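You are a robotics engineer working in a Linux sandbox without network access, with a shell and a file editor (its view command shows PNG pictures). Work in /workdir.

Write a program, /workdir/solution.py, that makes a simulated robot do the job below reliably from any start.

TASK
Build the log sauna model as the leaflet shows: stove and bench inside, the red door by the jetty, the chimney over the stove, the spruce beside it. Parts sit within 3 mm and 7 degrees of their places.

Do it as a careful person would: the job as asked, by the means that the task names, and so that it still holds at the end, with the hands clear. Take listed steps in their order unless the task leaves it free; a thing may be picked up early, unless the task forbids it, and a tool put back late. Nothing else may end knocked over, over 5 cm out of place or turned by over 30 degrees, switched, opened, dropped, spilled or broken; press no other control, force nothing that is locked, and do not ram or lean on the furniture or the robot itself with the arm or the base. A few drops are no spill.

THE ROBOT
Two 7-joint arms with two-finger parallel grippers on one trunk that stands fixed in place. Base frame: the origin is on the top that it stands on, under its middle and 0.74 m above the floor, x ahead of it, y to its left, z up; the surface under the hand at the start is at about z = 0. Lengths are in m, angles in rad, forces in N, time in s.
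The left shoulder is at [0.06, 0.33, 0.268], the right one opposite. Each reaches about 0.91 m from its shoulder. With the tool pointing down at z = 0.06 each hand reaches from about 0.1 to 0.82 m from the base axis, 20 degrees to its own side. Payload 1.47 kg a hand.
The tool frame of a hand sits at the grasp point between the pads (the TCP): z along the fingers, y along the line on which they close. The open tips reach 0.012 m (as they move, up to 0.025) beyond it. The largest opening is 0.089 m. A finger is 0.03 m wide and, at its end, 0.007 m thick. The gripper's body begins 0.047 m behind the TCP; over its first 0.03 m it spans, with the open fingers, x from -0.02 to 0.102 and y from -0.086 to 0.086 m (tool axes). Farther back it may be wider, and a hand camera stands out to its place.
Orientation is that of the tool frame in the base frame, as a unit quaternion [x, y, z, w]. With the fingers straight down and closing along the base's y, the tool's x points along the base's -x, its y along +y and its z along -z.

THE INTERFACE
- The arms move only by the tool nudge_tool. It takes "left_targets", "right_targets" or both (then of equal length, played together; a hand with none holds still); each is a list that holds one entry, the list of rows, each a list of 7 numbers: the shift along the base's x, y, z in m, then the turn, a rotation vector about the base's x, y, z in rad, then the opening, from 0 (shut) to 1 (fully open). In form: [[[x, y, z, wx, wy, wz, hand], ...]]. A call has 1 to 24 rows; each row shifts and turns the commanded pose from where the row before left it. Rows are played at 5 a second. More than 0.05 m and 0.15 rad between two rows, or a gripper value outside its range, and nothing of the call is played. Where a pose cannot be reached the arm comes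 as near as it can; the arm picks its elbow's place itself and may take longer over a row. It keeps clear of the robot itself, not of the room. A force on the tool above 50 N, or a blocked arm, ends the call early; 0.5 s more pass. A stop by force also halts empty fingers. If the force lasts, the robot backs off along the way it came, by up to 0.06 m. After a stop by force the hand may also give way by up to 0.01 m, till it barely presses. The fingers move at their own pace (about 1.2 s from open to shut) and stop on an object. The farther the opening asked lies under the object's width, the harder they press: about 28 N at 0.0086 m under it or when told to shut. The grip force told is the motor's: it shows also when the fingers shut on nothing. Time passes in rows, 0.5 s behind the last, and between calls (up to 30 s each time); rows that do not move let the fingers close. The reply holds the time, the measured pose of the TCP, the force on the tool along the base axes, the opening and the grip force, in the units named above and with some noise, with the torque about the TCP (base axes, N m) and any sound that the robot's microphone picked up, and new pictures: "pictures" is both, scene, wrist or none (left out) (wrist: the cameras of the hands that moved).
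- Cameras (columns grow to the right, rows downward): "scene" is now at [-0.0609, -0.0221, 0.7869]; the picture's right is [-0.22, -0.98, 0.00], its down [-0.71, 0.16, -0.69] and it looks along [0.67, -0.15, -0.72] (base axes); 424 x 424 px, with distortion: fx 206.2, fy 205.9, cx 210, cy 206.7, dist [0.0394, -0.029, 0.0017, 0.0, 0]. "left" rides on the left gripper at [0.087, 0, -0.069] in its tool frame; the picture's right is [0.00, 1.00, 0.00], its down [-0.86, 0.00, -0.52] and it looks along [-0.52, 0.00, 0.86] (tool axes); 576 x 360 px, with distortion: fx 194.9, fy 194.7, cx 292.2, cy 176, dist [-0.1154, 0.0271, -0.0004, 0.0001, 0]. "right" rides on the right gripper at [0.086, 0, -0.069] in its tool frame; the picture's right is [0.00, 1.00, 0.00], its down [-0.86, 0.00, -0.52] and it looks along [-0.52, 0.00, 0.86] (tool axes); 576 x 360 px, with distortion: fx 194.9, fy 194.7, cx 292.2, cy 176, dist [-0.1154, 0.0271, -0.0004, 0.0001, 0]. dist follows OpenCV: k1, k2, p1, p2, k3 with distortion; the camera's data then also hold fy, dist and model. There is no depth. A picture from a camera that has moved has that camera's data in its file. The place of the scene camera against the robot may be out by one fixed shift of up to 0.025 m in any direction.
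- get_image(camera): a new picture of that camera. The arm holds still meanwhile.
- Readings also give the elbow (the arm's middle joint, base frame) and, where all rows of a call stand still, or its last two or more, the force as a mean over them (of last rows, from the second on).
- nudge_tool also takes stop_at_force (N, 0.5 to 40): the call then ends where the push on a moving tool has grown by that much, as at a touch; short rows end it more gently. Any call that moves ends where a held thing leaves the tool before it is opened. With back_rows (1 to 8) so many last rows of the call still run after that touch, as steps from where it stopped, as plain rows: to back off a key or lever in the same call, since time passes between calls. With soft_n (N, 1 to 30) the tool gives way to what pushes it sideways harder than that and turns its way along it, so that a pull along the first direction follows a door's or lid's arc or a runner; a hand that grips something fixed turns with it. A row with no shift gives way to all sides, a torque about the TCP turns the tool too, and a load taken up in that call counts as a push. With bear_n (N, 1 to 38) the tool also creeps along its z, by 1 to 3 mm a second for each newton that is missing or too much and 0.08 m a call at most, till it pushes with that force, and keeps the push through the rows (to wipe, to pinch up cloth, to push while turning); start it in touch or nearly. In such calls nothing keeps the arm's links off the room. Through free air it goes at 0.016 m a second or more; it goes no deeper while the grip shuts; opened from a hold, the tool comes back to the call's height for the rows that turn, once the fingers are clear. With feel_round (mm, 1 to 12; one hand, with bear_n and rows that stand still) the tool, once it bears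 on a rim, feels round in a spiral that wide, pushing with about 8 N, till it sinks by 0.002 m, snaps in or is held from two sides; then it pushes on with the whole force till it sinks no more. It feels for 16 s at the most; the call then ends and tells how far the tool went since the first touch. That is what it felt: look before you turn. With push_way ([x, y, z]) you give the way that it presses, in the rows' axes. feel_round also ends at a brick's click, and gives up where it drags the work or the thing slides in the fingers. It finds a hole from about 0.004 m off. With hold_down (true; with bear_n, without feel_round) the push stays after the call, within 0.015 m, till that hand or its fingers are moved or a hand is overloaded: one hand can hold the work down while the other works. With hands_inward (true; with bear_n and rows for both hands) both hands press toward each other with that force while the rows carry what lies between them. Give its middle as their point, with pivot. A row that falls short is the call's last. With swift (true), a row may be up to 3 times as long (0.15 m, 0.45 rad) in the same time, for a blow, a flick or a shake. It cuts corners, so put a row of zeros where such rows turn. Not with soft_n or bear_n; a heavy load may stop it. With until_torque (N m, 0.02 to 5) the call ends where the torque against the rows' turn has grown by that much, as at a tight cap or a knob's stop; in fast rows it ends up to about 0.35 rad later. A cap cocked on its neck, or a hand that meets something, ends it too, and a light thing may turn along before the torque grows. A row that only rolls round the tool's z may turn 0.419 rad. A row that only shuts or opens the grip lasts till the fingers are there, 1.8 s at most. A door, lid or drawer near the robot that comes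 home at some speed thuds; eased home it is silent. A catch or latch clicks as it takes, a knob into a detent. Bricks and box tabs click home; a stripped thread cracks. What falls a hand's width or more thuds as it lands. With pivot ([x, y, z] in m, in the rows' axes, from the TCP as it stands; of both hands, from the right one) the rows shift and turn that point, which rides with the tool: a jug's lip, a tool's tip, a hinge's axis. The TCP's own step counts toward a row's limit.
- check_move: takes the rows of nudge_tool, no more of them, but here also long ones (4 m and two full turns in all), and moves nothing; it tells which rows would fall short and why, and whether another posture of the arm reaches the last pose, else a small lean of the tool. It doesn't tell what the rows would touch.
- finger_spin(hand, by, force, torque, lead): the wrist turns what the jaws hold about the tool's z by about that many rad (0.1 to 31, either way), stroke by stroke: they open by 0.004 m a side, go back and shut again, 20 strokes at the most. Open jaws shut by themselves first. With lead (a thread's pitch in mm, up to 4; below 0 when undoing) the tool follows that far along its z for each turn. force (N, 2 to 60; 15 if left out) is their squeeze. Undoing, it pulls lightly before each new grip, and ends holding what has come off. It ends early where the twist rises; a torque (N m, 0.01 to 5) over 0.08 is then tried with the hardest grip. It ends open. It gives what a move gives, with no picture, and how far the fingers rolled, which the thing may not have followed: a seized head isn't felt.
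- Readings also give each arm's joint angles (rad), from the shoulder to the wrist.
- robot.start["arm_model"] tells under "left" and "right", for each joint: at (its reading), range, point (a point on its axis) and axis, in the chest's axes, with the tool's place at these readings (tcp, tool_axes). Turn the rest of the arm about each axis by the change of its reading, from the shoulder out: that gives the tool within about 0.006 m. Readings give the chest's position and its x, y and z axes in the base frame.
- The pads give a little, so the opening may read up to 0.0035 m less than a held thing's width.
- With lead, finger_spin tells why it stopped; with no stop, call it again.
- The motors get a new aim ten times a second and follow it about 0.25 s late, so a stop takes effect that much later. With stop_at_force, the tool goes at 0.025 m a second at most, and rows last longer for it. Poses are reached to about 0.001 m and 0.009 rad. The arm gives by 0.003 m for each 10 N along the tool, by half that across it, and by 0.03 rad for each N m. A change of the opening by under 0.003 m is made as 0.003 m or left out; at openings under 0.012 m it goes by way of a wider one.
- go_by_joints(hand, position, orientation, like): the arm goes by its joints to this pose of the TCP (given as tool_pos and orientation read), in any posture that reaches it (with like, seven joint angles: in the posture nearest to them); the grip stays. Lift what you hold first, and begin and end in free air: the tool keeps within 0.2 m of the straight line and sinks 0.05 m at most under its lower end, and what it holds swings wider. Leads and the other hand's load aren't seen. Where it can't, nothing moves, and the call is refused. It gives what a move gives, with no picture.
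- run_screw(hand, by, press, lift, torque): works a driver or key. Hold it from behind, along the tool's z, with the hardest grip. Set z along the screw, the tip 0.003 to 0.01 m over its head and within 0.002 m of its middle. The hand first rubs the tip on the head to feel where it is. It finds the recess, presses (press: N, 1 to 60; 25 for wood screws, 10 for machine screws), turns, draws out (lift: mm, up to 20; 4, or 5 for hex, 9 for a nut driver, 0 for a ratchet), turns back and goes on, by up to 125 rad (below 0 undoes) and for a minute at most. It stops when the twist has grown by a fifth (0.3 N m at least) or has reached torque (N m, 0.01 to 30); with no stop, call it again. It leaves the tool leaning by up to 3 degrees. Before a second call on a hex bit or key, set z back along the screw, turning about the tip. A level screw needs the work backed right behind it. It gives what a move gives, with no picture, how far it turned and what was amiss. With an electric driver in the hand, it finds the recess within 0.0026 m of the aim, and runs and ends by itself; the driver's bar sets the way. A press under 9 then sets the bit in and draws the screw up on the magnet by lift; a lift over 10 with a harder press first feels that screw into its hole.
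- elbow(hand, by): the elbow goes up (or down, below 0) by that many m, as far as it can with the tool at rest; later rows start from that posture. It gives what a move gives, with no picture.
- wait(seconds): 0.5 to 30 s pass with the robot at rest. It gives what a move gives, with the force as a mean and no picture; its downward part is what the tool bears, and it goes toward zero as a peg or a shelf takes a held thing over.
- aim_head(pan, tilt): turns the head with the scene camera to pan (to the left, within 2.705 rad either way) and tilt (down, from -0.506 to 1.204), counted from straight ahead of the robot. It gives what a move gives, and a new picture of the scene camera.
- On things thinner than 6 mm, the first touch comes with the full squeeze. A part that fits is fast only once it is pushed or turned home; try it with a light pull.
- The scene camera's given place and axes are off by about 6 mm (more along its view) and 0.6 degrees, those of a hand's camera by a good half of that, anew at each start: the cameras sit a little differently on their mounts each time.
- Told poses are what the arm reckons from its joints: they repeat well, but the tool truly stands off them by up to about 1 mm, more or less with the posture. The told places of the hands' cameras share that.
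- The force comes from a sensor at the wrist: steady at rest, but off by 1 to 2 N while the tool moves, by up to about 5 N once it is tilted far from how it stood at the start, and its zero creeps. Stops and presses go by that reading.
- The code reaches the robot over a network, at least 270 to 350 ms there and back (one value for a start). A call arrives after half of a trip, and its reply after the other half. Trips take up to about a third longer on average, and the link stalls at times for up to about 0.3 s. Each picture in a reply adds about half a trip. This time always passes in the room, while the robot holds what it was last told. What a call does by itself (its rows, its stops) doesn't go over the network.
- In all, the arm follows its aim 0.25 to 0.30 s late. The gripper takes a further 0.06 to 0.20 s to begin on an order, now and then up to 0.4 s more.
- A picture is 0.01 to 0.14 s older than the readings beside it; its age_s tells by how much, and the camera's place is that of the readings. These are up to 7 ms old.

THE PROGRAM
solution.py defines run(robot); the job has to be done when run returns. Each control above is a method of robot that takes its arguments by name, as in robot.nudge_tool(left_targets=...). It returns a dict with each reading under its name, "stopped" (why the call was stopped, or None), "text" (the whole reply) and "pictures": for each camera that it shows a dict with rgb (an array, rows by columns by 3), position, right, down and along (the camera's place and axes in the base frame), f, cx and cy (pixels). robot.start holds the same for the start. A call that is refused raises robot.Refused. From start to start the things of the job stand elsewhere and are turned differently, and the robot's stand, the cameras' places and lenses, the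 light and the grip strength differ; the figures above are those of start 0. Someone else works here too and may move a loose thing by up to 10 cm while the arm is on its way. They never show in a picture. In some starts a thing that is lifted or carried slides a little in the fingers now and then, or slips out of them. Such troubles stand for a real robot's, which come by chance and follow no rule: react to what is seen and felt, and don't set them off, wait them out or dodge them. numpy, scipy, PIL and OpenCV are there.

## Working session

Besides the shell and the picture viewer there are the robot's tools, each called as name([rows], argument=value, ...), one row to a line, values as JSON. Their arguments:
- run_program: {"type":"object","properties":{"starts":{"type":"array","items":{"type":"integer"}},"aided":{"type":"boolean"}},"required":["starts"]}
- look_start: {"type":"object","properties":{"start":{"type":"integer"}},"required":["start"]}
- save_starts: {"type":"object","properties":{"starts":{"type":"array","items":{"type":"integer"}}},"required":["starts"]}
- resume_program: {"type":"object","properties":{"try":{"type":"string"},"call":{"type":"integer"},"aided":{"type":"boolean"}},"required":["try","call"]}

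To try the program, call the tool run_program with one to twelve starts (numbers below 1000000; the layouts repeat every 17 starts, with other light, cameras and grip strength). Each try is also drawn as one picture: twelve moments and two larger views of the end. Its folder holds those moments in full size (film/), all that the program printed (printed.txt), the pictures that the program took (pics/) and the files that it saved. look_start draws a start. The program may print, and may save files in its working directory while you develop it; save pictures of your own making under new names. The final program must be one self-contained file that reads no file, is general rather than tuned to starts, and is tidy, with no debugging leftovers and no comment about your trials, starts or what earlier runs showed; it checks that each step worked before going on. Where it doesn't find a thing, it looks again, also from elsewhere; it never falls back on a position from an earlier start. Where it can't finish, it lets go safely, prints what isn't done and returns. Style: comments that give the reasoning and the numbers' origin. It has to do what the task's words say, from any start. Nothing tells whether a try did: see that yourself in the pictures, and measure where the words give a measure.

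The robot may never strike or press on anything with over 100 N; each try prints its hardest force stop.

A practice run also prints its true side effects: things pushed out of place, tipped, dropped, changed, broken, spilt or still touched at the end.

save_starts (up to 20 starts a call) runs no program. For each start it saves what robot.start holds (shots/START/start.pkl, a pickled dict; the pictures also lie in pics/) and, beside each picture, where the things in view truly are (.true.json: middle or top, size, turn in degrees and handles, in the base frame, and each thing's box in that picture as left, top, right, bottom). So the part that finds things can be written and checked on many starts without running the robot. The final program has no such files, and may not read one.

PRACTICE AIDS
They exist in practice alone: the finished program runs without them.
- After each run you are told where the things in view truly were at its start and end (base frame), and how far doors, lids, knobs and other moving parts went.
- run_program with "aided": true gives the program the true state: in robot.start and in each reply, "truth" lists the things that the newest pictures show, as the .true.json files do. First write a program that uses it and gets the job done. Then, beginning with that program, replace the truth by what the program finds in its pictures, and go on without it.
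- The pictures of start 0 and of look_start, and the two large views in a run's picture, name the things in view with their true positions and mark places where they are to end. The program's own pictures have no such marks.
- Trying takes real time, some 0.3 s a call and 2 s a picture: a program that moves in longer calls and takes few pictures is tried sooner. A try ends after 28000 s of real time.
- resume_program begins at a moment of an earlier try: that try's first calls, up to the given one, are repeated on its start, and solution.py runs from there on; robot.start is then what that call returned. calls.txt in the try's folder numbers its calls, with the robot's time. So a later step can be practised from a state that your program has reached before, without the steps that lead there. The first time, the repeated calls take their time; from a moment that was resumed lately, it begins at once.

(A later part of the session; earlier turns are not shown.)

```bash
cd /workdir && cat src/55_plan.py src/60_arm.py
```

```text
# ---------------------------------------------------------------------------
# Grips, and chains of them that take a part from where it lies to its place
# ---------------------------------------------------------------------------

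# Ways to come at a part or to leave it: the play of each jaw and the room outside it (mm), and a cost.
JAW_PLAYS = ((7, 4, 0.0), (4, 3, 0.6), (2.5, 2, 1.5), (1.5, 1, 4.0))
HANDOVER_PLAY = 6 * MM
HOVER = 0.045           # the hand stops this far above a grip or a place, to look
# Costs count a slant of 40 degrees as 1. On that scale:
REGRIP_COST, HANDOVER_COST = 6.0, 12.0


class Grips(SimpleNamespace):
    """A table of grips on a part: the tool's pose in the part's frame, the width between the jaws,
    a cost, and a number shared by the grips that come from one direction to one stretch of the part."""

    def __getitem__(self, chosen):
        return Grips(**{name: column[chosen] for name, column in vars(self).items()})

    def best_by_direction(self, costs, count):
        order = np.lexsort((costs, self.direction))
        rank = np.arange(len(order)) - np.searchsorted(self.direction[order], self.direction[order])
        return order[(rank < count) & np.isfinite(costs[order])]


@functools.cache
def all_grips(kind):
    shape, rows = kind.shape, []
    steps = np.arange(-shape.radius, shape.radius, MM)
    for number, axis in enumerate(kind.grip_axes):
        start = -Z if abs(axis[2]) < 0.5 else X
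        cells = shape.middle + np.reshape(steps[:, None, None] * start + steps[:, None] * np.cross(axis, start), (-1, 3))
        enter, leave = shape.crossings(cells, np.tile(axis, (len(cells), 1)))
        hit = enter < leave
        near, far = np.where(hit, enter, np.inf).min(1), np.where(hit, leave, -np.inf).max(1)
        cells, near, far = cells[hit.any(1)] - shape.middle, near[hit.any(1)], far[hit.any(1)]
        for step in range(24):
            way = turn(*axis * step * 15 * DEG) @ start
            side = np.cross(axis, way)
            x, z = cells @ side, cells @ way
            for aside in np.arange(-4, 5) * (10 * MM if np.ptp(x) > 0.06 else 5 * MM):
                lane, wider_lane = np.abs(x - aside) < 16 * MM, np.abs(x - aside) < 18 * MM
                for tip in (z[lane].min() + np.array([6, 9, 12, 16, 21, 28, 36, 45]) * MM if lane.any() else ()):
                    between, about = lane & (z < tip), wider_lane & (z < tip + 2 * MM)
                    low, high = near[between].min(), far[between].max()
                    # The jaws must meet faces or ridges. On a slope they would squeeze the part out.
                    if max(low - near[about].min(), far[about].max() - high) > 0.4 * MM or tip > z[lane].max() + 3 * MM:
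                        continue
                    touched = between & (z > tip - 38 * MM) & (near < low + 0.6 * MM) & (far > high - 0.6 * MM)
                    if touched.sum() < 12 or high - low > 0.06:
                        continue
                    lever = length(cells[touched].mean(0) * [1, 1, 0.5])
                    cost = 30 / np.sqrt(touched.sum() + 20) + (lever / 0.03) ** 2 + abs(aside) / 0.05
                    tcp = shape.middle + aside * side + (low + high) / 2 * axis + (tip - fingertip(high - low)) * way
                    stretch = 1 + np.sign(aside) * (abs(aside) > 0.025)
                    rows += [(pose(tcp, np.transpose([flip * side, flip * axis, way])), high - low, cost,
                              int(150 * number + 6 * step + 2 * stretch + (flip > 0))) for flip in (1, -1)]
    return Grips(**dict(zip(("tool", "width", "cost", "direction"), map(np.array, zip(*rows)))))


@functools.lru_cache(maxsize=40)
def own_relief(kind, up):
    """The part alone, with this direction of it upward and its middle at the origin, and its pose there."""
    place = pose(rotation=turn_onto(up, UP)) @ pose(-kind.shape.middle)
    return Relief([Thing(kind, place)], around((0, 0), 0.14), floor=-1.0), place


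def room_for_hand(kind, grips, place, relief):
    """For grips on a part in this pose: the cost of the widest play that the
    surroundings and the part itself leave the jaws (inf: none), and that play."""
    own, own_place = own_relief(kind, tuple(place[2, :3].round(2)))
    costs, plays = np.full(len(grips.tool), np.inf), np.zeros(len(grips.tool))
    tools, own_tools = ((T @ grips.tool).astype(np.float32) for T in (place, own_place))
    widths = np.round(grips.width / MM) * MM
    # Slanted by more than 70 degrees, the hand's body meets the table before the fingers get anywhere.
    worth_trying = tools[:, 2, 2] < -np.cos(70 * DEG)
    for width in np.unique(widths[worth_trying]):
        for play, room, cost in JAW_PLAYS:
            left = np.flatnonzero(worth_trying & (widths == width) & np.isinf(costs))
            opening = width + 2 * play * MM
            pads, rest = hand_points(opening)
            # The tips come forward as the jaws close.
            over_ground = 2 * MM + max(fingertip(width) - fingertip(opening), 0)
            for frames, ground, points, margin, least in (
                    (tools, relief, pads, room, over_ground), (own_tools, own, pads, int(play > 3), 0),
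                    (tools, relief, rest, room + 3, 5 * MM), (own_tools, own, rest, 3, 2 * MM)):
                left = left[ground.headroom(apply(frames[left], points), margin) > least]
            costs[left], plays[left] = cost, play * MM
    return costs, plays


def posture_costs(chain, tools, relief):
    """How awkward it is for an arm to come down onto these poses (inf: it cannot)."""
    costs = np.full(len(tools), np.inf)
    near = np.flatnonzero(length(apply(tools, [[0, 0, -0.22]])[:, 0] - chain.shoulder) < 0.78)
    if len(near):
        joints, reaches = chain.solve(tools[near])
        near, joints = near[reaches], joints[reaches]
    if len(near):
        above, reaches = chain.solve(shifted(tools[near], HOVER * UP), joints)
        clear = relief.arm_headroom(chain, joints)
        to_ends = np.minimum(joints - chain.low, chain.high - joints)
        slant = np.arccos(np.clip(-tools[near, 2, 2], -1, 1))
        cost = ((slant / (40 * DEG)) ** 2 + (np.maximum(1 - to_ends / 0.3, 0) ** 2).sum(1)
                + np.maximum(1 - clear / 0.025, 0) * 2 + np.maximum(np.abs(above - joints).max(1) - 0.25, 0) * 5)
        costs[near] = np.where(reaches & (clear > 0), cost, np.inf)
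    return costs


def access_costs(kind, grips, places, relief, arms):
    """What it costs to take a part from each pose, or to leave it there: by pose, arm and grip."""
    costs = np.full((len(places), len(arms), len(grips.tool)), np.inf, np.float32)
    room = np.array([room_for_hand(kind, grips, place, relief)[0] for place in places]).reshape(costs.shape[::2])
    where, which = np.nonzero(np.isfinite(room))
    for k, arm in enumerate(arms):
        for some in np.array_split(np.arange(len(where)), len(where) // 2000 + 1):
            i, j = where[some], which[some]
            costs[i, k, j] = room[i, j] + arm.reluctance + posture_costs(arm.chain, places[i] @ grips.tool[j], relief)
    return costs


def cheapest(costs):
    return np.unravel_index(costs.argmin(), costs.shape)


def resting_poses(kind, relief, arms):
    """Poses in which a part may be set down on the way: on roomy, flat spots within easy reach."""
    pitch = 4 * MM
    spots = np.dstack(np.meshgrid(np.arange(0.25, 0.85, pitch), np.arange(-1.0, 0.9, pitch)))
    ground = relief.under(spots, 2)
    flat = (cv2.dilate(ground, None) - cv2.erode(ground, None) < MM) & (np.abs(ground - TRAY_HEIGHT / 2) < 6 * MM)
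    room = cv2.distanceTransform(flat.astype(np.uint8), cv2.DIST_L2, 5) * pitch
    # The arms are most agile about 0.52 m from their shoulders.
    strains = [np.abs(length(spots - arm.chain.shoulder[:2]) - 0.52) for arm in arms]
    poses = []
    for strain in strains + [np.max(strains, 0)]:
        best = cheapest(np.where(room > 0.025, 0.3 * strain - np.minimum(room, 0.08), np.inf))
        room[length(spots - spots[best]) < 0.05] = 0
        for down in kind.downs:
            poses.extend(kind.resting(down, *spots[best], np.arange(12) * 30 * DEG, ground[best]))
    points = apply(np.array(poses), kind.shape.skin(8 * MM))
    level = relief.under(points, 7).max(1) - relief.under(points).min(1) < MM
    return np.array(poses)[level]


def room_between_hands(first, second):
    """How near two hands with these grips get to each other, as the one comes and the other goes."""
    room = np.inf
    for holder, mover in ((first, second), (second, first)):
        points = np.vstack(hand_points(mover.width + 2 * HANDOVER_PLAY))[::3]
        points = np.vstack([points - back * Z for back in (0, 0.015, 0.03)])
        room = min(room, hand_shape(holder.width).depths(apply(inverse(holder.tool) @ mover.tool, points)).min())
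    return room


def meeting_pose(arms, grips, relief):
    """The part's pose in the air in which two arms hold it best with these grips, and its cost."""
    random = np.random.default_rng(0)
    places = pose(random.uniform([0.42, -0.15, 0.2], [0.6, 0.15, 0.3], (4000, 3)), Rotation.random(4000, 0).as_matrix())
    tools = [places @ grip.tool for grip in grips]
    # Each hand comes from its own side and rather from above.
    inward = (tools[0] - tools[1])[:, :3, 2] @ unit(arms[1].chain.shoulder - arms[0].chain.shoulder)
    fit = (inward > 0.9) & (np.maximum(tools[0][:, 2, 2], tools[1][:, 2, 2]) < -0.2)
    costs = np.where(fit, 0, np.inf)
    for arm, tool, grip in zip(arms, tools, grips):
        for back in (0, 0.1):
            fit = np.isfinite(costs)
            stand = tool[fit] @ pose(-back * Z)
            room = relief.headroom(apply(stand, hand_points(grip.width)[1]), 20)
            costs[fit] += np.where(room > 0.03, posture_costs(arm.chain, stand, relief) / 2, np.inf)
    return places[costs.argmin()], costs.min()


class Move(SimpleNamespace):
    """The next move of a part: an arm takes it (in this frame, one of its symmetries) with a grip,
    perhaps hands it over, and sets it down in a pose, which is final or not. The cost is that of the whole way."""
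    handover = drag = None


def plan_direct(part, grips, goals, to_goals, relief, arms):
    totals = access_costs(part.kind, grips, part.pose[None], relief, arms) + grips.cost + to_goals
    goal, arm, grip = best = cheapest(totals)
    return Move(cost=totals[best], part=part, frame=np.eye(4), arm=arms[arm], grip=grips[grip],
                place=goals[goal], final=True)


def plan_detour(part, grips, goals, to_goals, relief, arms):
    """The best way with up to three stops, or with a handover, to turn the part over or to change arms."""
    kind = part.kind
    from_here = access_costs(kind, grips, part.pose @ kind.symmetries, relief, arms)
    chosen = np.unique(np.concatenate([grips.best_by_direction(grips.cost + costs, 2)
                                       for costs in (0, *from_here.min(0), *to_goals.min(0))]))
    grips, from_here = grips[chosen], from_here[..., chosen]
    rests = resting_poses(kind, relief, arms)
    places = np.concatenate([goals, rests])
    access = np.concatenate([to_goals[..., chosen], access_costs(kind, grips, rests, relief, arms)])
    # Backward from the goal: the cost of finishing from each pose, and from each grip.
    from_place = np.where(np.arange(len(places)) < len(goals), 0, np.inf)
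    for _ in range(4):
        onward = access + from_place[:, None, None]
        from_place[len(goals):] = REGRIP_COST + (access + grips.cost + onward.min(0)).min((1, 2))[len(goals):]
    taking, finishing = from_here.min(0) + grips.cost, onward.min(0)

    def move(cost, first, last):
        place = onward[:, last[0], last[1]].argmin()
        return Move(cost=cost, part=part, frame=kind.symmetries[from_here[:, first[0], first[1]].argmin()],
                    arm=arms[first[0]], grip=grips[first[1]], place=places[place], final=place < len(goals))

    best = move((taking + finishing).min(), *[cheapest(taking + finishing)] * 2)
    # The hands' bodies need the two grips to come from well apart.
    apart = grips.tool[:, :3, 2] @ grips.tool[:, :3, 2].T < np.cos(75 * DEG)
    for giver, taker in itertools.permutations(range(2)):
        totals = np.where(apart, HANDOVER_COST + taking[giver][:, None] + grips.cost + finishing[taker], np.inf)
        for first, second in zip(*np.unravel_index(np.argsort(totals, None)[:1500], totals.shape)):
            if totals[first, second] > best.cost - 1.5 or np.isinf(totals[first, second]):
                break
            room = room_between_hands(grips[first], grips[second])
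            total = totals[first, second] + (max(0.015 - room, 0) / 0.005) ** 2
            if room > 4 * MM and total < best.cost - 1.5:
                meeting, cost = meeting_pose((arms[giver], arms[taker]), (grips[first], grips[second]), relief)
                if total + cost / 2 < best.cost:
                    best = move(total + cost / 2, (giver, first), (taker, second))
                    best.handover = SimpleNamespace(arm=arms[taker], grip=grips[second], place=meeting)
    return best


def pressing_pose(part, places, relief, arms):
    """The cost, the arm and the tool's pose (in the part's frame) for a shut hand to press on
    the part's top, near its centre of weight, and to stay on it through these poses of the part."""
    alone, centre = Relief([part]), apply(part.pose, part.shape.balance)
    spots = centre + MM * np.array([(0, 0, 0)] + [(*p, 0) for r in (5, 9) for p in circle(r, 8)])
    spots[:, 2] = alone.under(spots)
    spots = spots[spots[:, 2] > spots[:, 2].max() - MM]
    spot, yaw, pitch = (grid.ravel() for grid in np.meshgrid(
        np.arange(len(spots)), np.arange(24) * 15 * DEG, np.arange(-6, 7) * 10 * DEG))
    # A slanted hand bears on an edge of its tips.
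    tools = hand_pose(spots[spot], yaw, pitch) @ pose(np.outer(np.sign(pitch), 0.016 * X) - fingertip(0) * Z)
    tools, choices = inverse(part.pose) @ tools, []
    for arm in arms:
        costs = arm.reluctance + length((spots[spot] - centre)[:, :2]) / (5 * MM)
        for place in places:
            left = np.flatnonzero(np.isfinite(costs))
            pads, rest = (apply(place @ tools[left], points) for points in hand_points(0))
            clear = (relief.headroom(pads, 3) > 2 * MM) & (relief.headroom(rest, 6) > 6 * MM)
            costs[left] += np.where(clear, posture_costs(arm.chain, place @ tools[left], relief), np.inf) / len(places)
        choices.append((costs.min(), arm, tools[costs.argmin()]))
    return min(choices, key=lambda choice: choice[0])


def plan_drag(part, relief, arms):
    """A way over level ground to where the jaws can get at a part that lies hemmed in or too far out."""
    kind, middle = part.kind, pose(part.middle)
    steps = np.stack(np.meshgrid(np.arange(-25, 26), np.arange(-25, 26), np.arange(-7, 8), indexing="ij"), -1)
    twists = np.zeros((steps[..., 0].size, 6))
    twists[:, [0, 1, 5]] = steps.reshape(-1, 3) * [8 * MM, 8 * MM, 9 * DEG]
    places = (twisted(middle, twists) @ inverse(middle) @ part.pose).reshape(*steps.shape[:3], 4, 4)
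    # The part may brush past things: its outline is taken 3 mm smaller. Its middle has to stay borne.
    points = part.shape.skin(8 * MM)
    points = points - 3 * MM * np.sign(points - part.shape.middle) * (np.abs(points - part.shape.middle) > 3 * MM)
    ground = relief.under(part.middle[None])[0]
    free = np.array([relief.under(apply(row, points)).max(-1) < ground + 5 * MM for row in places])
    free &= relief.under(apply(places, 0.7 * (points[::10] - part.shape.middle) + part.shape.middle)).min(-1) > ground - MM
    here = (steps == 0).all(-1)
    distance = np.where(here, 0, np.inf)
    for _ in range(45):
        distance = np.where(free | here, np.minimum(distance, minimum_filter(distance, 3) + 1), np.inf)
    cells = np.random.default_rng(0).permutation(np.argwhere(np.isfinite(distance)))[:150]
    grips = all_grips(kind)
    grips = grips[np.isfinite(room_for_hand(kind, grips, part.pose, Relief([], floor=ground))[0])]
    grips = grips[grips.best_by_direction(grips.cost, 3)]
    access = access_costs(kind, grips, places[tuple(cells.T)], relief, arms).min(1) + grips.cost
    # The place is to allow several good grips, not just one.
    costs = np.sort(access, 1)[:, :8].mean(1) + 0.15 * distance[tuple(cells.T)]
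    for k in np.argsort(costs)[:min(np.isfinite(costs).sum(), 20)]:
        way = [cells[k]]
        while distance[tuple(way[0])]:
            before = np.argwhere((np.abs(steps - steps[tuple(way[0])]).max(-1) == 1) & (distance < distance[tuple(way[0])]))
            way.insert(0, before[length(steps[tuple(before.T)]).argmin()])
        way = places[tuple(np.transpose(way))]
        cost, arm, tool = pressing_pose(part, way[np.linspace(0, len(way) - 1, 4).astype(int)], relief, arms)
        if np.isfinite(cost):
            return Move(cost=cost + costs[k], part=part, arm=arm, drag=SimpleNamespace(tool=tool, way=way))
    return Move(cost=np.inf)


def plan(parts, goal, relief_without, arms, whim=0.0):
    """The next move that brings one of these like parts to the goal at the least cost.
    The grips' costs are changed at random by up to whim, so that a grip that has failed gives way to another."""
    kind = parts[0].kind
    goals, grips = goal @ kind.symmetries, all_grips(kind)[:]
    grips.cost = grips.cost + np.random.default_rng(int(10 * whim)).uniform(0, whim, 2000)[grips.direction]
    to_goals = access_costs(kind, grips, goals, relief_without(*parts), arms)
    best = Move(cost=np.inf)
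    for planner, good_enough in ((plan_direct, 4.0), (plan_detour, 4.0 + REGRIP_COST)):
        for part in parts:
            if best.cost > good_enough + whim:
                best = min(best, planner(part, grips, goals, to_goals, relief_without(part), arms), key=lambda m: m.cost)
    for part in parts:
        if np.isinf(best.cost):
            best = plan_drag(part, relief_without(part), arms)
    if np.isinf(best.cost):
        raise Trouble(f"there is no way to take the {kind.name} to its place")
    return best


# ---------------------------------------------------------------------------
# Moving an arm
# ---------------------------------------------------------------------------

TRAVEL_HEIGHT = 0.085   # above the tallest loose part, wherever someone may have put it


class Arm:
    def __init__(self, robot, side):
        self.robot, self.side = robot, side
        self.chain = Chain(robot.start, side)
        self.camera = Camera(robot.start["pictures"][side])
        self.offset = np.zeros(6)       # from the told tool pose to the one that the last picture implies
        self.asked_opening = FULL_OPENING
        self.load = None                # the Thing in the fingers; its pose is then in the tool's frame
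        self.parked = self.calibrated = False
        self.read(robot.start)

    def read(self, reply):
        self.told = pose(reply[self.side + "_tool_pos"],
                         Rotation.from_quat(reply[self.side + "_orientation"]).as_matrix())
        self.joints = np.array(reply[self.side + "_joint angles"])
        self.opening = reply[self.side + "_opening"]
        self.force = np.array(reply[self.side + "_force"])

    @property
    def pose(self):
        return twisted(self.told, self.offset)

    @property
    def reluctance(self):
        """The cost of waking this arm: the other one has to be parked for it."""
        return 1.5 * self.parked + 1.5 * (not self.calibrated)

    @property
    def empty(self):
        """Whether fingers that are told to shut have met each other. No part is thinner than 8 mm."""
        return self.opening < 3 * MM

    def call(self, control, **arguments):
        try:
            reply = getattr(self.robot, control)(**arguments)
        except self.robot.Refused as refusal:
            raise Trouble(f"the robot refused a move: {refusal}") from refusal
        self.read(reply)
        if self.load and self.empty:
            raise Trouble(f"the {self.load.kind.name} has slipped out of the fingers")
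        return reply

    def play(self, twists, **options):
        rows = [[*map(float, twist), min(1.0, self.asked_opening / FULL_OPENING)] for twist in twists]
        return self.call("nudge_tool", **{self.side + "_targets": [rows]}, **options)

    def slide(self, *goals, step=0.025, touch=None):
        """Go in straight lines. With touch (N) stop where the tool meets something, and tell if it did."""
        rows = []
        for twist in twist_between(np.array([self.pose, *goals[:-1]]), np.array(goals)):
            count = int(max(length(twist[:3]) / step, length(twist[3:]) / 0.1)) + 1
            rows += [twist / count] * count
        # A last row at rest lets the arm catch up with its aim before it is read.
        rows.append(np.zeros(6))
        for first in range(0, len(rows), 24):
            stopped = self.play(rows[first:first + 24], **({"stop_at_force": touch} if touch else {}))["stopped"]
            if stopped and not touch:
                raise Trouble(stopped)
            if stopped:
                return True
        return False

    def rise(self, height):
        self.slide(shifted(self.pose, height * UP), step=0.01 if height < 0.06 else 0.025)

    def approach(self, goal, stops, way=UP, beyond=0.0):
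        """Come to the goal (or so far beyond it) from that way, till a light touch. The course is set right at each
        of the stops, since the arm misses by up to a millimetre. Tell how far short of the goal the tool ends."""
        for distance in (*stops, -beyond):
            # A stop takes effect 0.25 s late, and each mm more presses with 2 N: so the last stretch goes slowly.
            if self.slide(shifted(goal, distance * way), step=(5 if distance > 0 else 2.5) * MM, touch=4):
                break
        return (self.pose - goal)[:3, 3] @ way

    def open_to(self, opening):
        opening = float(np.clip(opening, 0, FULL_OPENING))
        if opening != self.asked_opening:
            self.asked_opening = opening
            self.play([np.zeros(6)])

    def open_for_looking(self):
        if not self.load:
            self.open_to(FULL_OPENING)

    def look(self):
        picture = self.play([np.zeros(6)], pictures="wrist")["pictures"][self.side]
        view = View(self.camera, picture, self.opening)
        self.offset = twist_between(self.told, view.tool)
        return view

    def outline(self):
        """Points on the hand and on what it holds, in the tool's frame."""
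        points = np.vstack(hand_points(self.opening))
        return np.vstack([points, apply(self.load.pose, self.load.shape.skin(8 * MM))]) if self.load else points

    def travel(self, goal, relief):
        """Go by the joints, on the lowest way that is clear: it may begin with a rise and end with a descent."""
        for level in np.arange(TRAVEL_HEIGHT + 0.025, 0.45, 0.025):
            ends = np.array([self.pose, goal])
            rises = np.maximum(level - ends[:, 2, 3], 0)
            ends[:, 2, 3] += rises
            joints, reaches = self.chain.solve(ends)
            # The arm may stand in another posture than the planned ones, but rises much as they would.
            joints[0] = self.joints + (joints[0] - self.chain.solve(self.pose[None])[0][0])
            way = np.linspace(*joints, 40)
            links, hand = relief.arm_headroom(self.chain, way), apply(self.chain.forward(way)[0], self.outline())
            # 20 mm all round, since the robot's own path and goal posture differ a little from these.
            if (reaches[1] and links.min() > min(links[0], links[-1], 0) - 5 * MM
                    and relief.headroom(hand, 20).min() > 20 * MM and hand[..., 2].min() > TRAVEL_HEIGHT):
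                break
        else:
            raise Trouble("no clear way for the arm")
        self.parked = False
        if rises[0]:
            self.rise(rises[0])
        stopped = self.call("go_by_joints", hand=self.side, position=ends[1, :3, 3].tolist(), like=joints[1].tolist(),
                            orientation=Rotation.from_matrix(ends[1, :3, :3]).as_quat().tolist())["stopped"]
        if stopped:
            raise Trouble(stopped)
        if rises[1] and self.slide(goal, step=0.01, touch=8):
            raise Trouble("the hand met something on its way down")

    def park(self, relief):
        """Stand high up and far out to the arm's own side."""
        if not self.parked:
            side = np.sign(self.chain.shoulder[1])
            self.travel(hand_pose([0.3, 0.72 * side, 0.35], side), relief)
            self.parked = True
```

```bash
cd /workdir && cat src/70_workshop.py
```

```text
# ---------------------------------------------------------------------------
# What lies where, and the looking that keeps this true
# ---------------------------------------------------------------------------

STEPS = building_steps()
KIT = [kind for kind, _ in STEPS]
LOGS = (DOOR_LOG, LONG_LOG)         # alike but for the red patch
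MOVED_AT_MOST = 0.13                # someone may move a thing by 0.1 m
SURE_SUPPORT = 0.4                  # true poses get more than this in close pictures


def obstacle(solid):
    return Thing(Kind("obstacle", Shape([solid])), np.eye(4))


def redness(log, views):
    """From 1 where the pictures show a door's patch on the log to -1 where they show wood there."""
    door, votes = Thing(DOOR_LOG, log.pose), [0.0] * 5
    for view in views:
        patch = np.isin(painted(view, door), np.flatnonzero(door.shape.colours == "red")) & view.open_pixels
        votes.extend((view.likeness("red") - view.likeness("wood"))[patch])
    return np.mean(votes)


class Workshop:
    def __init__(self, robot):
        self.arms = self.right, self.left = Arm(robot, "right"), Arm(robot, "left")
        self.plinth = None
        self.fixtures = []      # the table, the leaflet and the trays
        self.loose = []
        self.built = []         # these have .step, their number in STEPS, and .seat, their pose on the plinth
        self.unseen = []        # obstacles that stand for what has not been looked at
        self.sweeps = 0
        self.surveyed = self.stock_taken = False

    @property
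    def things(self):
        return self.fixtures + [self.plinth] * (self.plinth is not None) + self.built + self.loose

    def relief(self, *without):
        return Relief([thing for thing in self.things + self.unseen if thing not in without], floor=-0.02)

    def search(self, views, *without):
        """A search in these pictures that knows all the other things that they may show."""
        return Search(views, [thing for thing in self.things if thing not in without and any(
            length(thing.middle - view.pose[:3, 3]) < thing.shape.radius + 0.4 for view in views)])

    def go(self, arm, goal):
        """Take an arm to a pose, with the other one out of its way."""
        relief = self.relief()
        for other in self.arms:
            if other is not arm:
                other.park(relief)
        arm.travel(goal, relief)

    def look_down(self, arm, x, y, z, pitch):
        """A wide picture from about there, or from as near to it as the arm gets with ease."""
        way = np.array([x, y]) - arm.chain.shoulder[:2]
        way *= min(1, 0.68 / length(way))
        arm.open_for_looking()
        self.go(arm, hand_pose([*(arm.chain.shoulder[:2] + way), z], np.arctan2(way[1], way[0]) / 2, pitch))
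        view = arm.look()
        if arm.camera.white is None:
            arm.camera.balance(view)
        return view

    def look_at(self, point, distance, earlier=(), arm=None):
        """A picture of a point from about that far beyond the fingers, from another side than the earlier ones."""
        relief, choices = self.relief(), []
        yaw, lean, extra = (grid.ravel() for grid in np.meshgrid(np.arange(16) * np.pi / 8, (0, 0.3, 0.6, 0.9),
                                                                 (0, 0.03, 0.06, 0.1, 0.16, 0.25)))
        for viewer in [arm] if arm else self.arms:
            outward = unit((point - viewer.chain.shoulder) * [1, 1, 0])
            tools = (pose(point, turn(*np.outer(np.cross(outward, UP), lean))) @ hand_pose(np.zeros(3), yaw)
                     @ pose(np.outer(distance + extra, -Z) - 0.025 * X))
            eyes = (tools @ CAMERA_MOUNT)[:, :3, 3]
            costs = posture_costs(viewer.chain, tools, relief) + extra / 0.04 + viewer.reluctance
            for view in earlier:
                costs += 6 * np.exp(-(length(unit(eyes - point) - unit(view.pose[:3, 3] - point)) / 0.5) ** 2)
            sight = np.linspace(eyes, point + 0.04 * unit(eyes - point), 30, axis=1)
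            costs[relief.headroom(sight, 4) < 0] += 5
            outline = np.vstack([viewer.outline(), *hand_points(FULL_OPENING)])
            costs[relief.headroom(apply(tools, outline), 12) < 0.025] = np.inf
            choices.append((costs.min(), viewer, tools[costs.argmin()]))
        cost, arm, tool = min(choices, key=lambda choice: choice[0])
        if np.isinf(cost):
            raise Trouble("no place to look from")
        if len(choices) > 1:
            self.calibrate(arm)
        arm.open_for_looking()
        self.go(arm, tool)
        return arm.look()

    def calibrate(self, arm):
        """Find how the camera sits on the hand, from pictures of the plinth taken from three sides and
        from afar. That the plinth lies flat on the table fixes the rest."""
        if arm.calibrated:
            return
        views = [self.look_down(arm, 0.52, self.plinth.middle[1] + 0.6 * arm.chain.shoulder[1], 0.33, 0.15)]
        for _ in range(3):
            views.append(self.look_at(self.plinth.middle, 0.13, views[1:], arm))
        model = self.model()
        for reaches in ((12, 10, 8, 6, 4), (4, 3, 3, 2, 2, 1.5, 1.5)):
            agreed = refine({model: doubt(10, 0.001, 0.01, 3)}, views, self.fixtures + self.loose, arm.camera, reaches)
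        arm.calibrated = agreed[model] > 0.5
        if not arm.calibrated:
            arm.camera.correction = np.eye(4)
            self.find_plinth()
            raise Trouble("the plinth was not where it had been seen")
        self.move_plinth(model.pose)

    def model(self):
        """The plinth with what is built on it, as one thing."""
        solids = [Solid(apply(part.seat, solid.corners) / MM, solid.colour)
                  for part in self.built for solid in part.shape.solids]
        return Thing(Kind("model", Shape(PLINTH.shape.solids + solids, 3 * MM)) if solids else PLINTH, self.plinth.pose)

    def move_plinth(self, place):
        self.plinth.pose = place
        for part in self.built:
            part.pose = place @ part.seat

    def find_plinth(self):
        kind, views = self.model().kind if self.built else PLINTH, []
        holding = [arm for arm in self.arms if arm.load]
        for y in (-0.15, -0.42, -0.7, 0.15, 0.45):
            arm = holding[0] if holding else self.right if y < 0 else self.left
            views.append(self.look_down(arm, 0.52, y, 0.33, 0.15))
            found = Search(views).find([kind], ((0.35, 0.7), (-0.8, 0.6)), 0.3) if len(views) > 1 else []
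            if found:
                self.plinth = Thing(PLINTH, found[0].pose)
                return self.move_plinth(found[0].pose)
        raise Trouble("the plinth is not to be seen")

    def sweep(self):
        """Overlapping pictures of the work area, each time from other places."""
        views, shift = [], (0.0, 0.06, -0.03, 0.03)[self.sweeps % 4]
        for k, y in enumerate(self.plinth.middle[1] + shift + np.arange(-0.5, 0.45, 0.115), self.sweeps):
            arm = self.right if y < 0.17 else self.left
            self.calibrate(arm)
            # In turn straight down on the far row, and back toward the leaflet's foot.
            views.append(self.look_down(arm, *((0.45, y, 0.19, 0.0) if k % 2 else (0.56, y, 0.21, 0.4))))
        self.sweeps += 1
        return views

    def survey(self):
        """Find the plinth, then the large things, then the parts."""
        # Till they have been seen: a leaflet anywhere in front of the robot, and parts all over the table.
        any_leaflet = obstacle(prism([(160, 0), (160, 265), (195, 265), (350, 0)], -750, 450, "white", axis=1))
        self.unseen = [any_leaflet, obstacle(box(300, 800, -1100, 900, 0, 90, "white"))]
        for arm in self.arms:
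            arm.rise(max(0.34 - arm.pose[2, 3], 0))
        self.find_plinth()
        views, y = self.sweep(), self.plinth.middle[1]
        search = Search(views, [self.plinth] + self.built)
        table = search.find_table(self.plinth.middle)
        leaflet = search.find([LEAFLET], ((0.15, 0.35), (y - 0.25, y + 0.25)))
        trays = search.find([NARROW_TRAY], ((0.42, 0.65), (y, y + 0.45))) + search.find([WIDE_TRAY], ((0.42, 0.65), (y - 0.5, y)))
        self.fixtures, self.loose = [table] + leaflet + trays, []
        # Other things stand beyond the work area.
        self.unseen = [any_leaflet] * (not leaflet) + [obstacle(box(100, 850, y / MM + 560, 1000, 0, 150, "white"))]
        self.find_missing(views)
        self.surveyed, self.stock_taken = True, False

    def missing(self):
        """The kinds of the parts whose places are not known; all logs for the side walls count as long ones."""
        kinds = [LONG_LOG if kind in LOGS else kind for kind in KIT]
        for part in self.loose + self.built + [arm.load for arm in self.arms if arm.load]:
            kinds.remove(LONG_LOG if part.kind in LOGS else part.kind)
        return kinds

    def find_missing(self, views):
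        y = self.plinth.middle[1]
        search, area = self.search(views), ((0.27, 0.77), (y - 0.6, y + 0.5))
        # Large things first: a piece of a long log looks like a short one, and the roof's shadow like the stove.
        for group, least in (([ROOF], LEAST_SUPPORT), ([LONG_LOG], 0.5), ([LONG_LOG, GABLE, SHORT_LOG, BENCH], LEAST_SUPPORT),
                             ([SPRUCE], LEAST_SUPPORT), ([CHIMNEY], LEAST_SUPPORT), ([STOVE], LEAST_SUPPORT)):
            for part in search.find([kind for kind in self.missing() if kind in group], area, least):
                self.note(part, search.nearest_views(part))

    def tell_doors(self):
        """The reddest of the loose logs are the door's."""
        doors = KIT.count(DOOR_LOG) - sum(part.kind is DOOR_LOG for part in self.built)
        for log in sorted((part for part in self.loose if part.kind in LOGS), key=lambda log: -log.redness):
            log.kind = DOOR_LOG if doors > 0 and log.redness > -0.3 else LONG_LOG
            doors -= log.kind is DOOR_LOG

    def confirm(self, part, views):
        """Fit a loose part to close pictures, and tell whether they bear it out."""
        search, before = self.search(views, part), part.pose
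        part.pose = shifted(before, -np.clip(search.afloat(part), -2 * MM, 2 * MM) * UP)
        part.support = search.support(part)
        if part.support < SURE_SUPPORT * part.kind.clarity:
            part.pose = before
            return False
        if part.kind in LOGS:
            part.redness = redness(part, views)
            self.tell_doors()
        return True

    def examine(self, part, views=()):
        """Settle a doubtful part by close pictures from three sides. If it is not there, look round about."""
        views, middle = list(views), part.middle
        while len(views) < 3:
            views.append(self.look_at(middle, 0.06 + 0.4 * part.shape.radius, views))
        self.confirm(part, views)
        self.loose.remove(part)
        least = (SURE_SUPPORT - 0.1) * part.kind.clarity
        found = self.search(views).find([part.kind], around(middle, 0.025), least)
        best = max([part, *found], key=lambda thing: thing.support)
        if best.support < least:
            return self.find_near(part.kind, middle, views)
        best.examined = part.examined + 1
        self.note(best, views)

    def find_near(self, kind, point, views=()):
        """Look for a part that has been moved from that point, or has fallen there."""
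        views = list(views)
        for _ in range(max(2, 3 - len(views))):
            views.append(self.look_at(point, 0.15, views[-2:]))
        for part in self.search(views).find([kind], around(point, MOVED_AT_MOST), (SURE_SUPPORT - 0.15) * kind.clarity):
            self.note(part, views)
        self.stock_taken = False

    def note(self, part, views):
        self.loose.append(part)
        if part.kind in LOGS:
            part.redness = redness(part, views)
            self.tell_doors()

    def take_stock(self):
        """Look again, also from elsewhere, till every part is known beyond doubt."""
        for sweeps_left in (2, 1, 0):
            for _ in range(2):
                for part in [part for part in self.loose if part.support < GOOD_SUPPORT and not part.examined]:
                    self.examine(part)
            if not (self.missing() and sweeps_left):
                break
            self.find_missing(self.sweep())
        self.stock_taken = True
```

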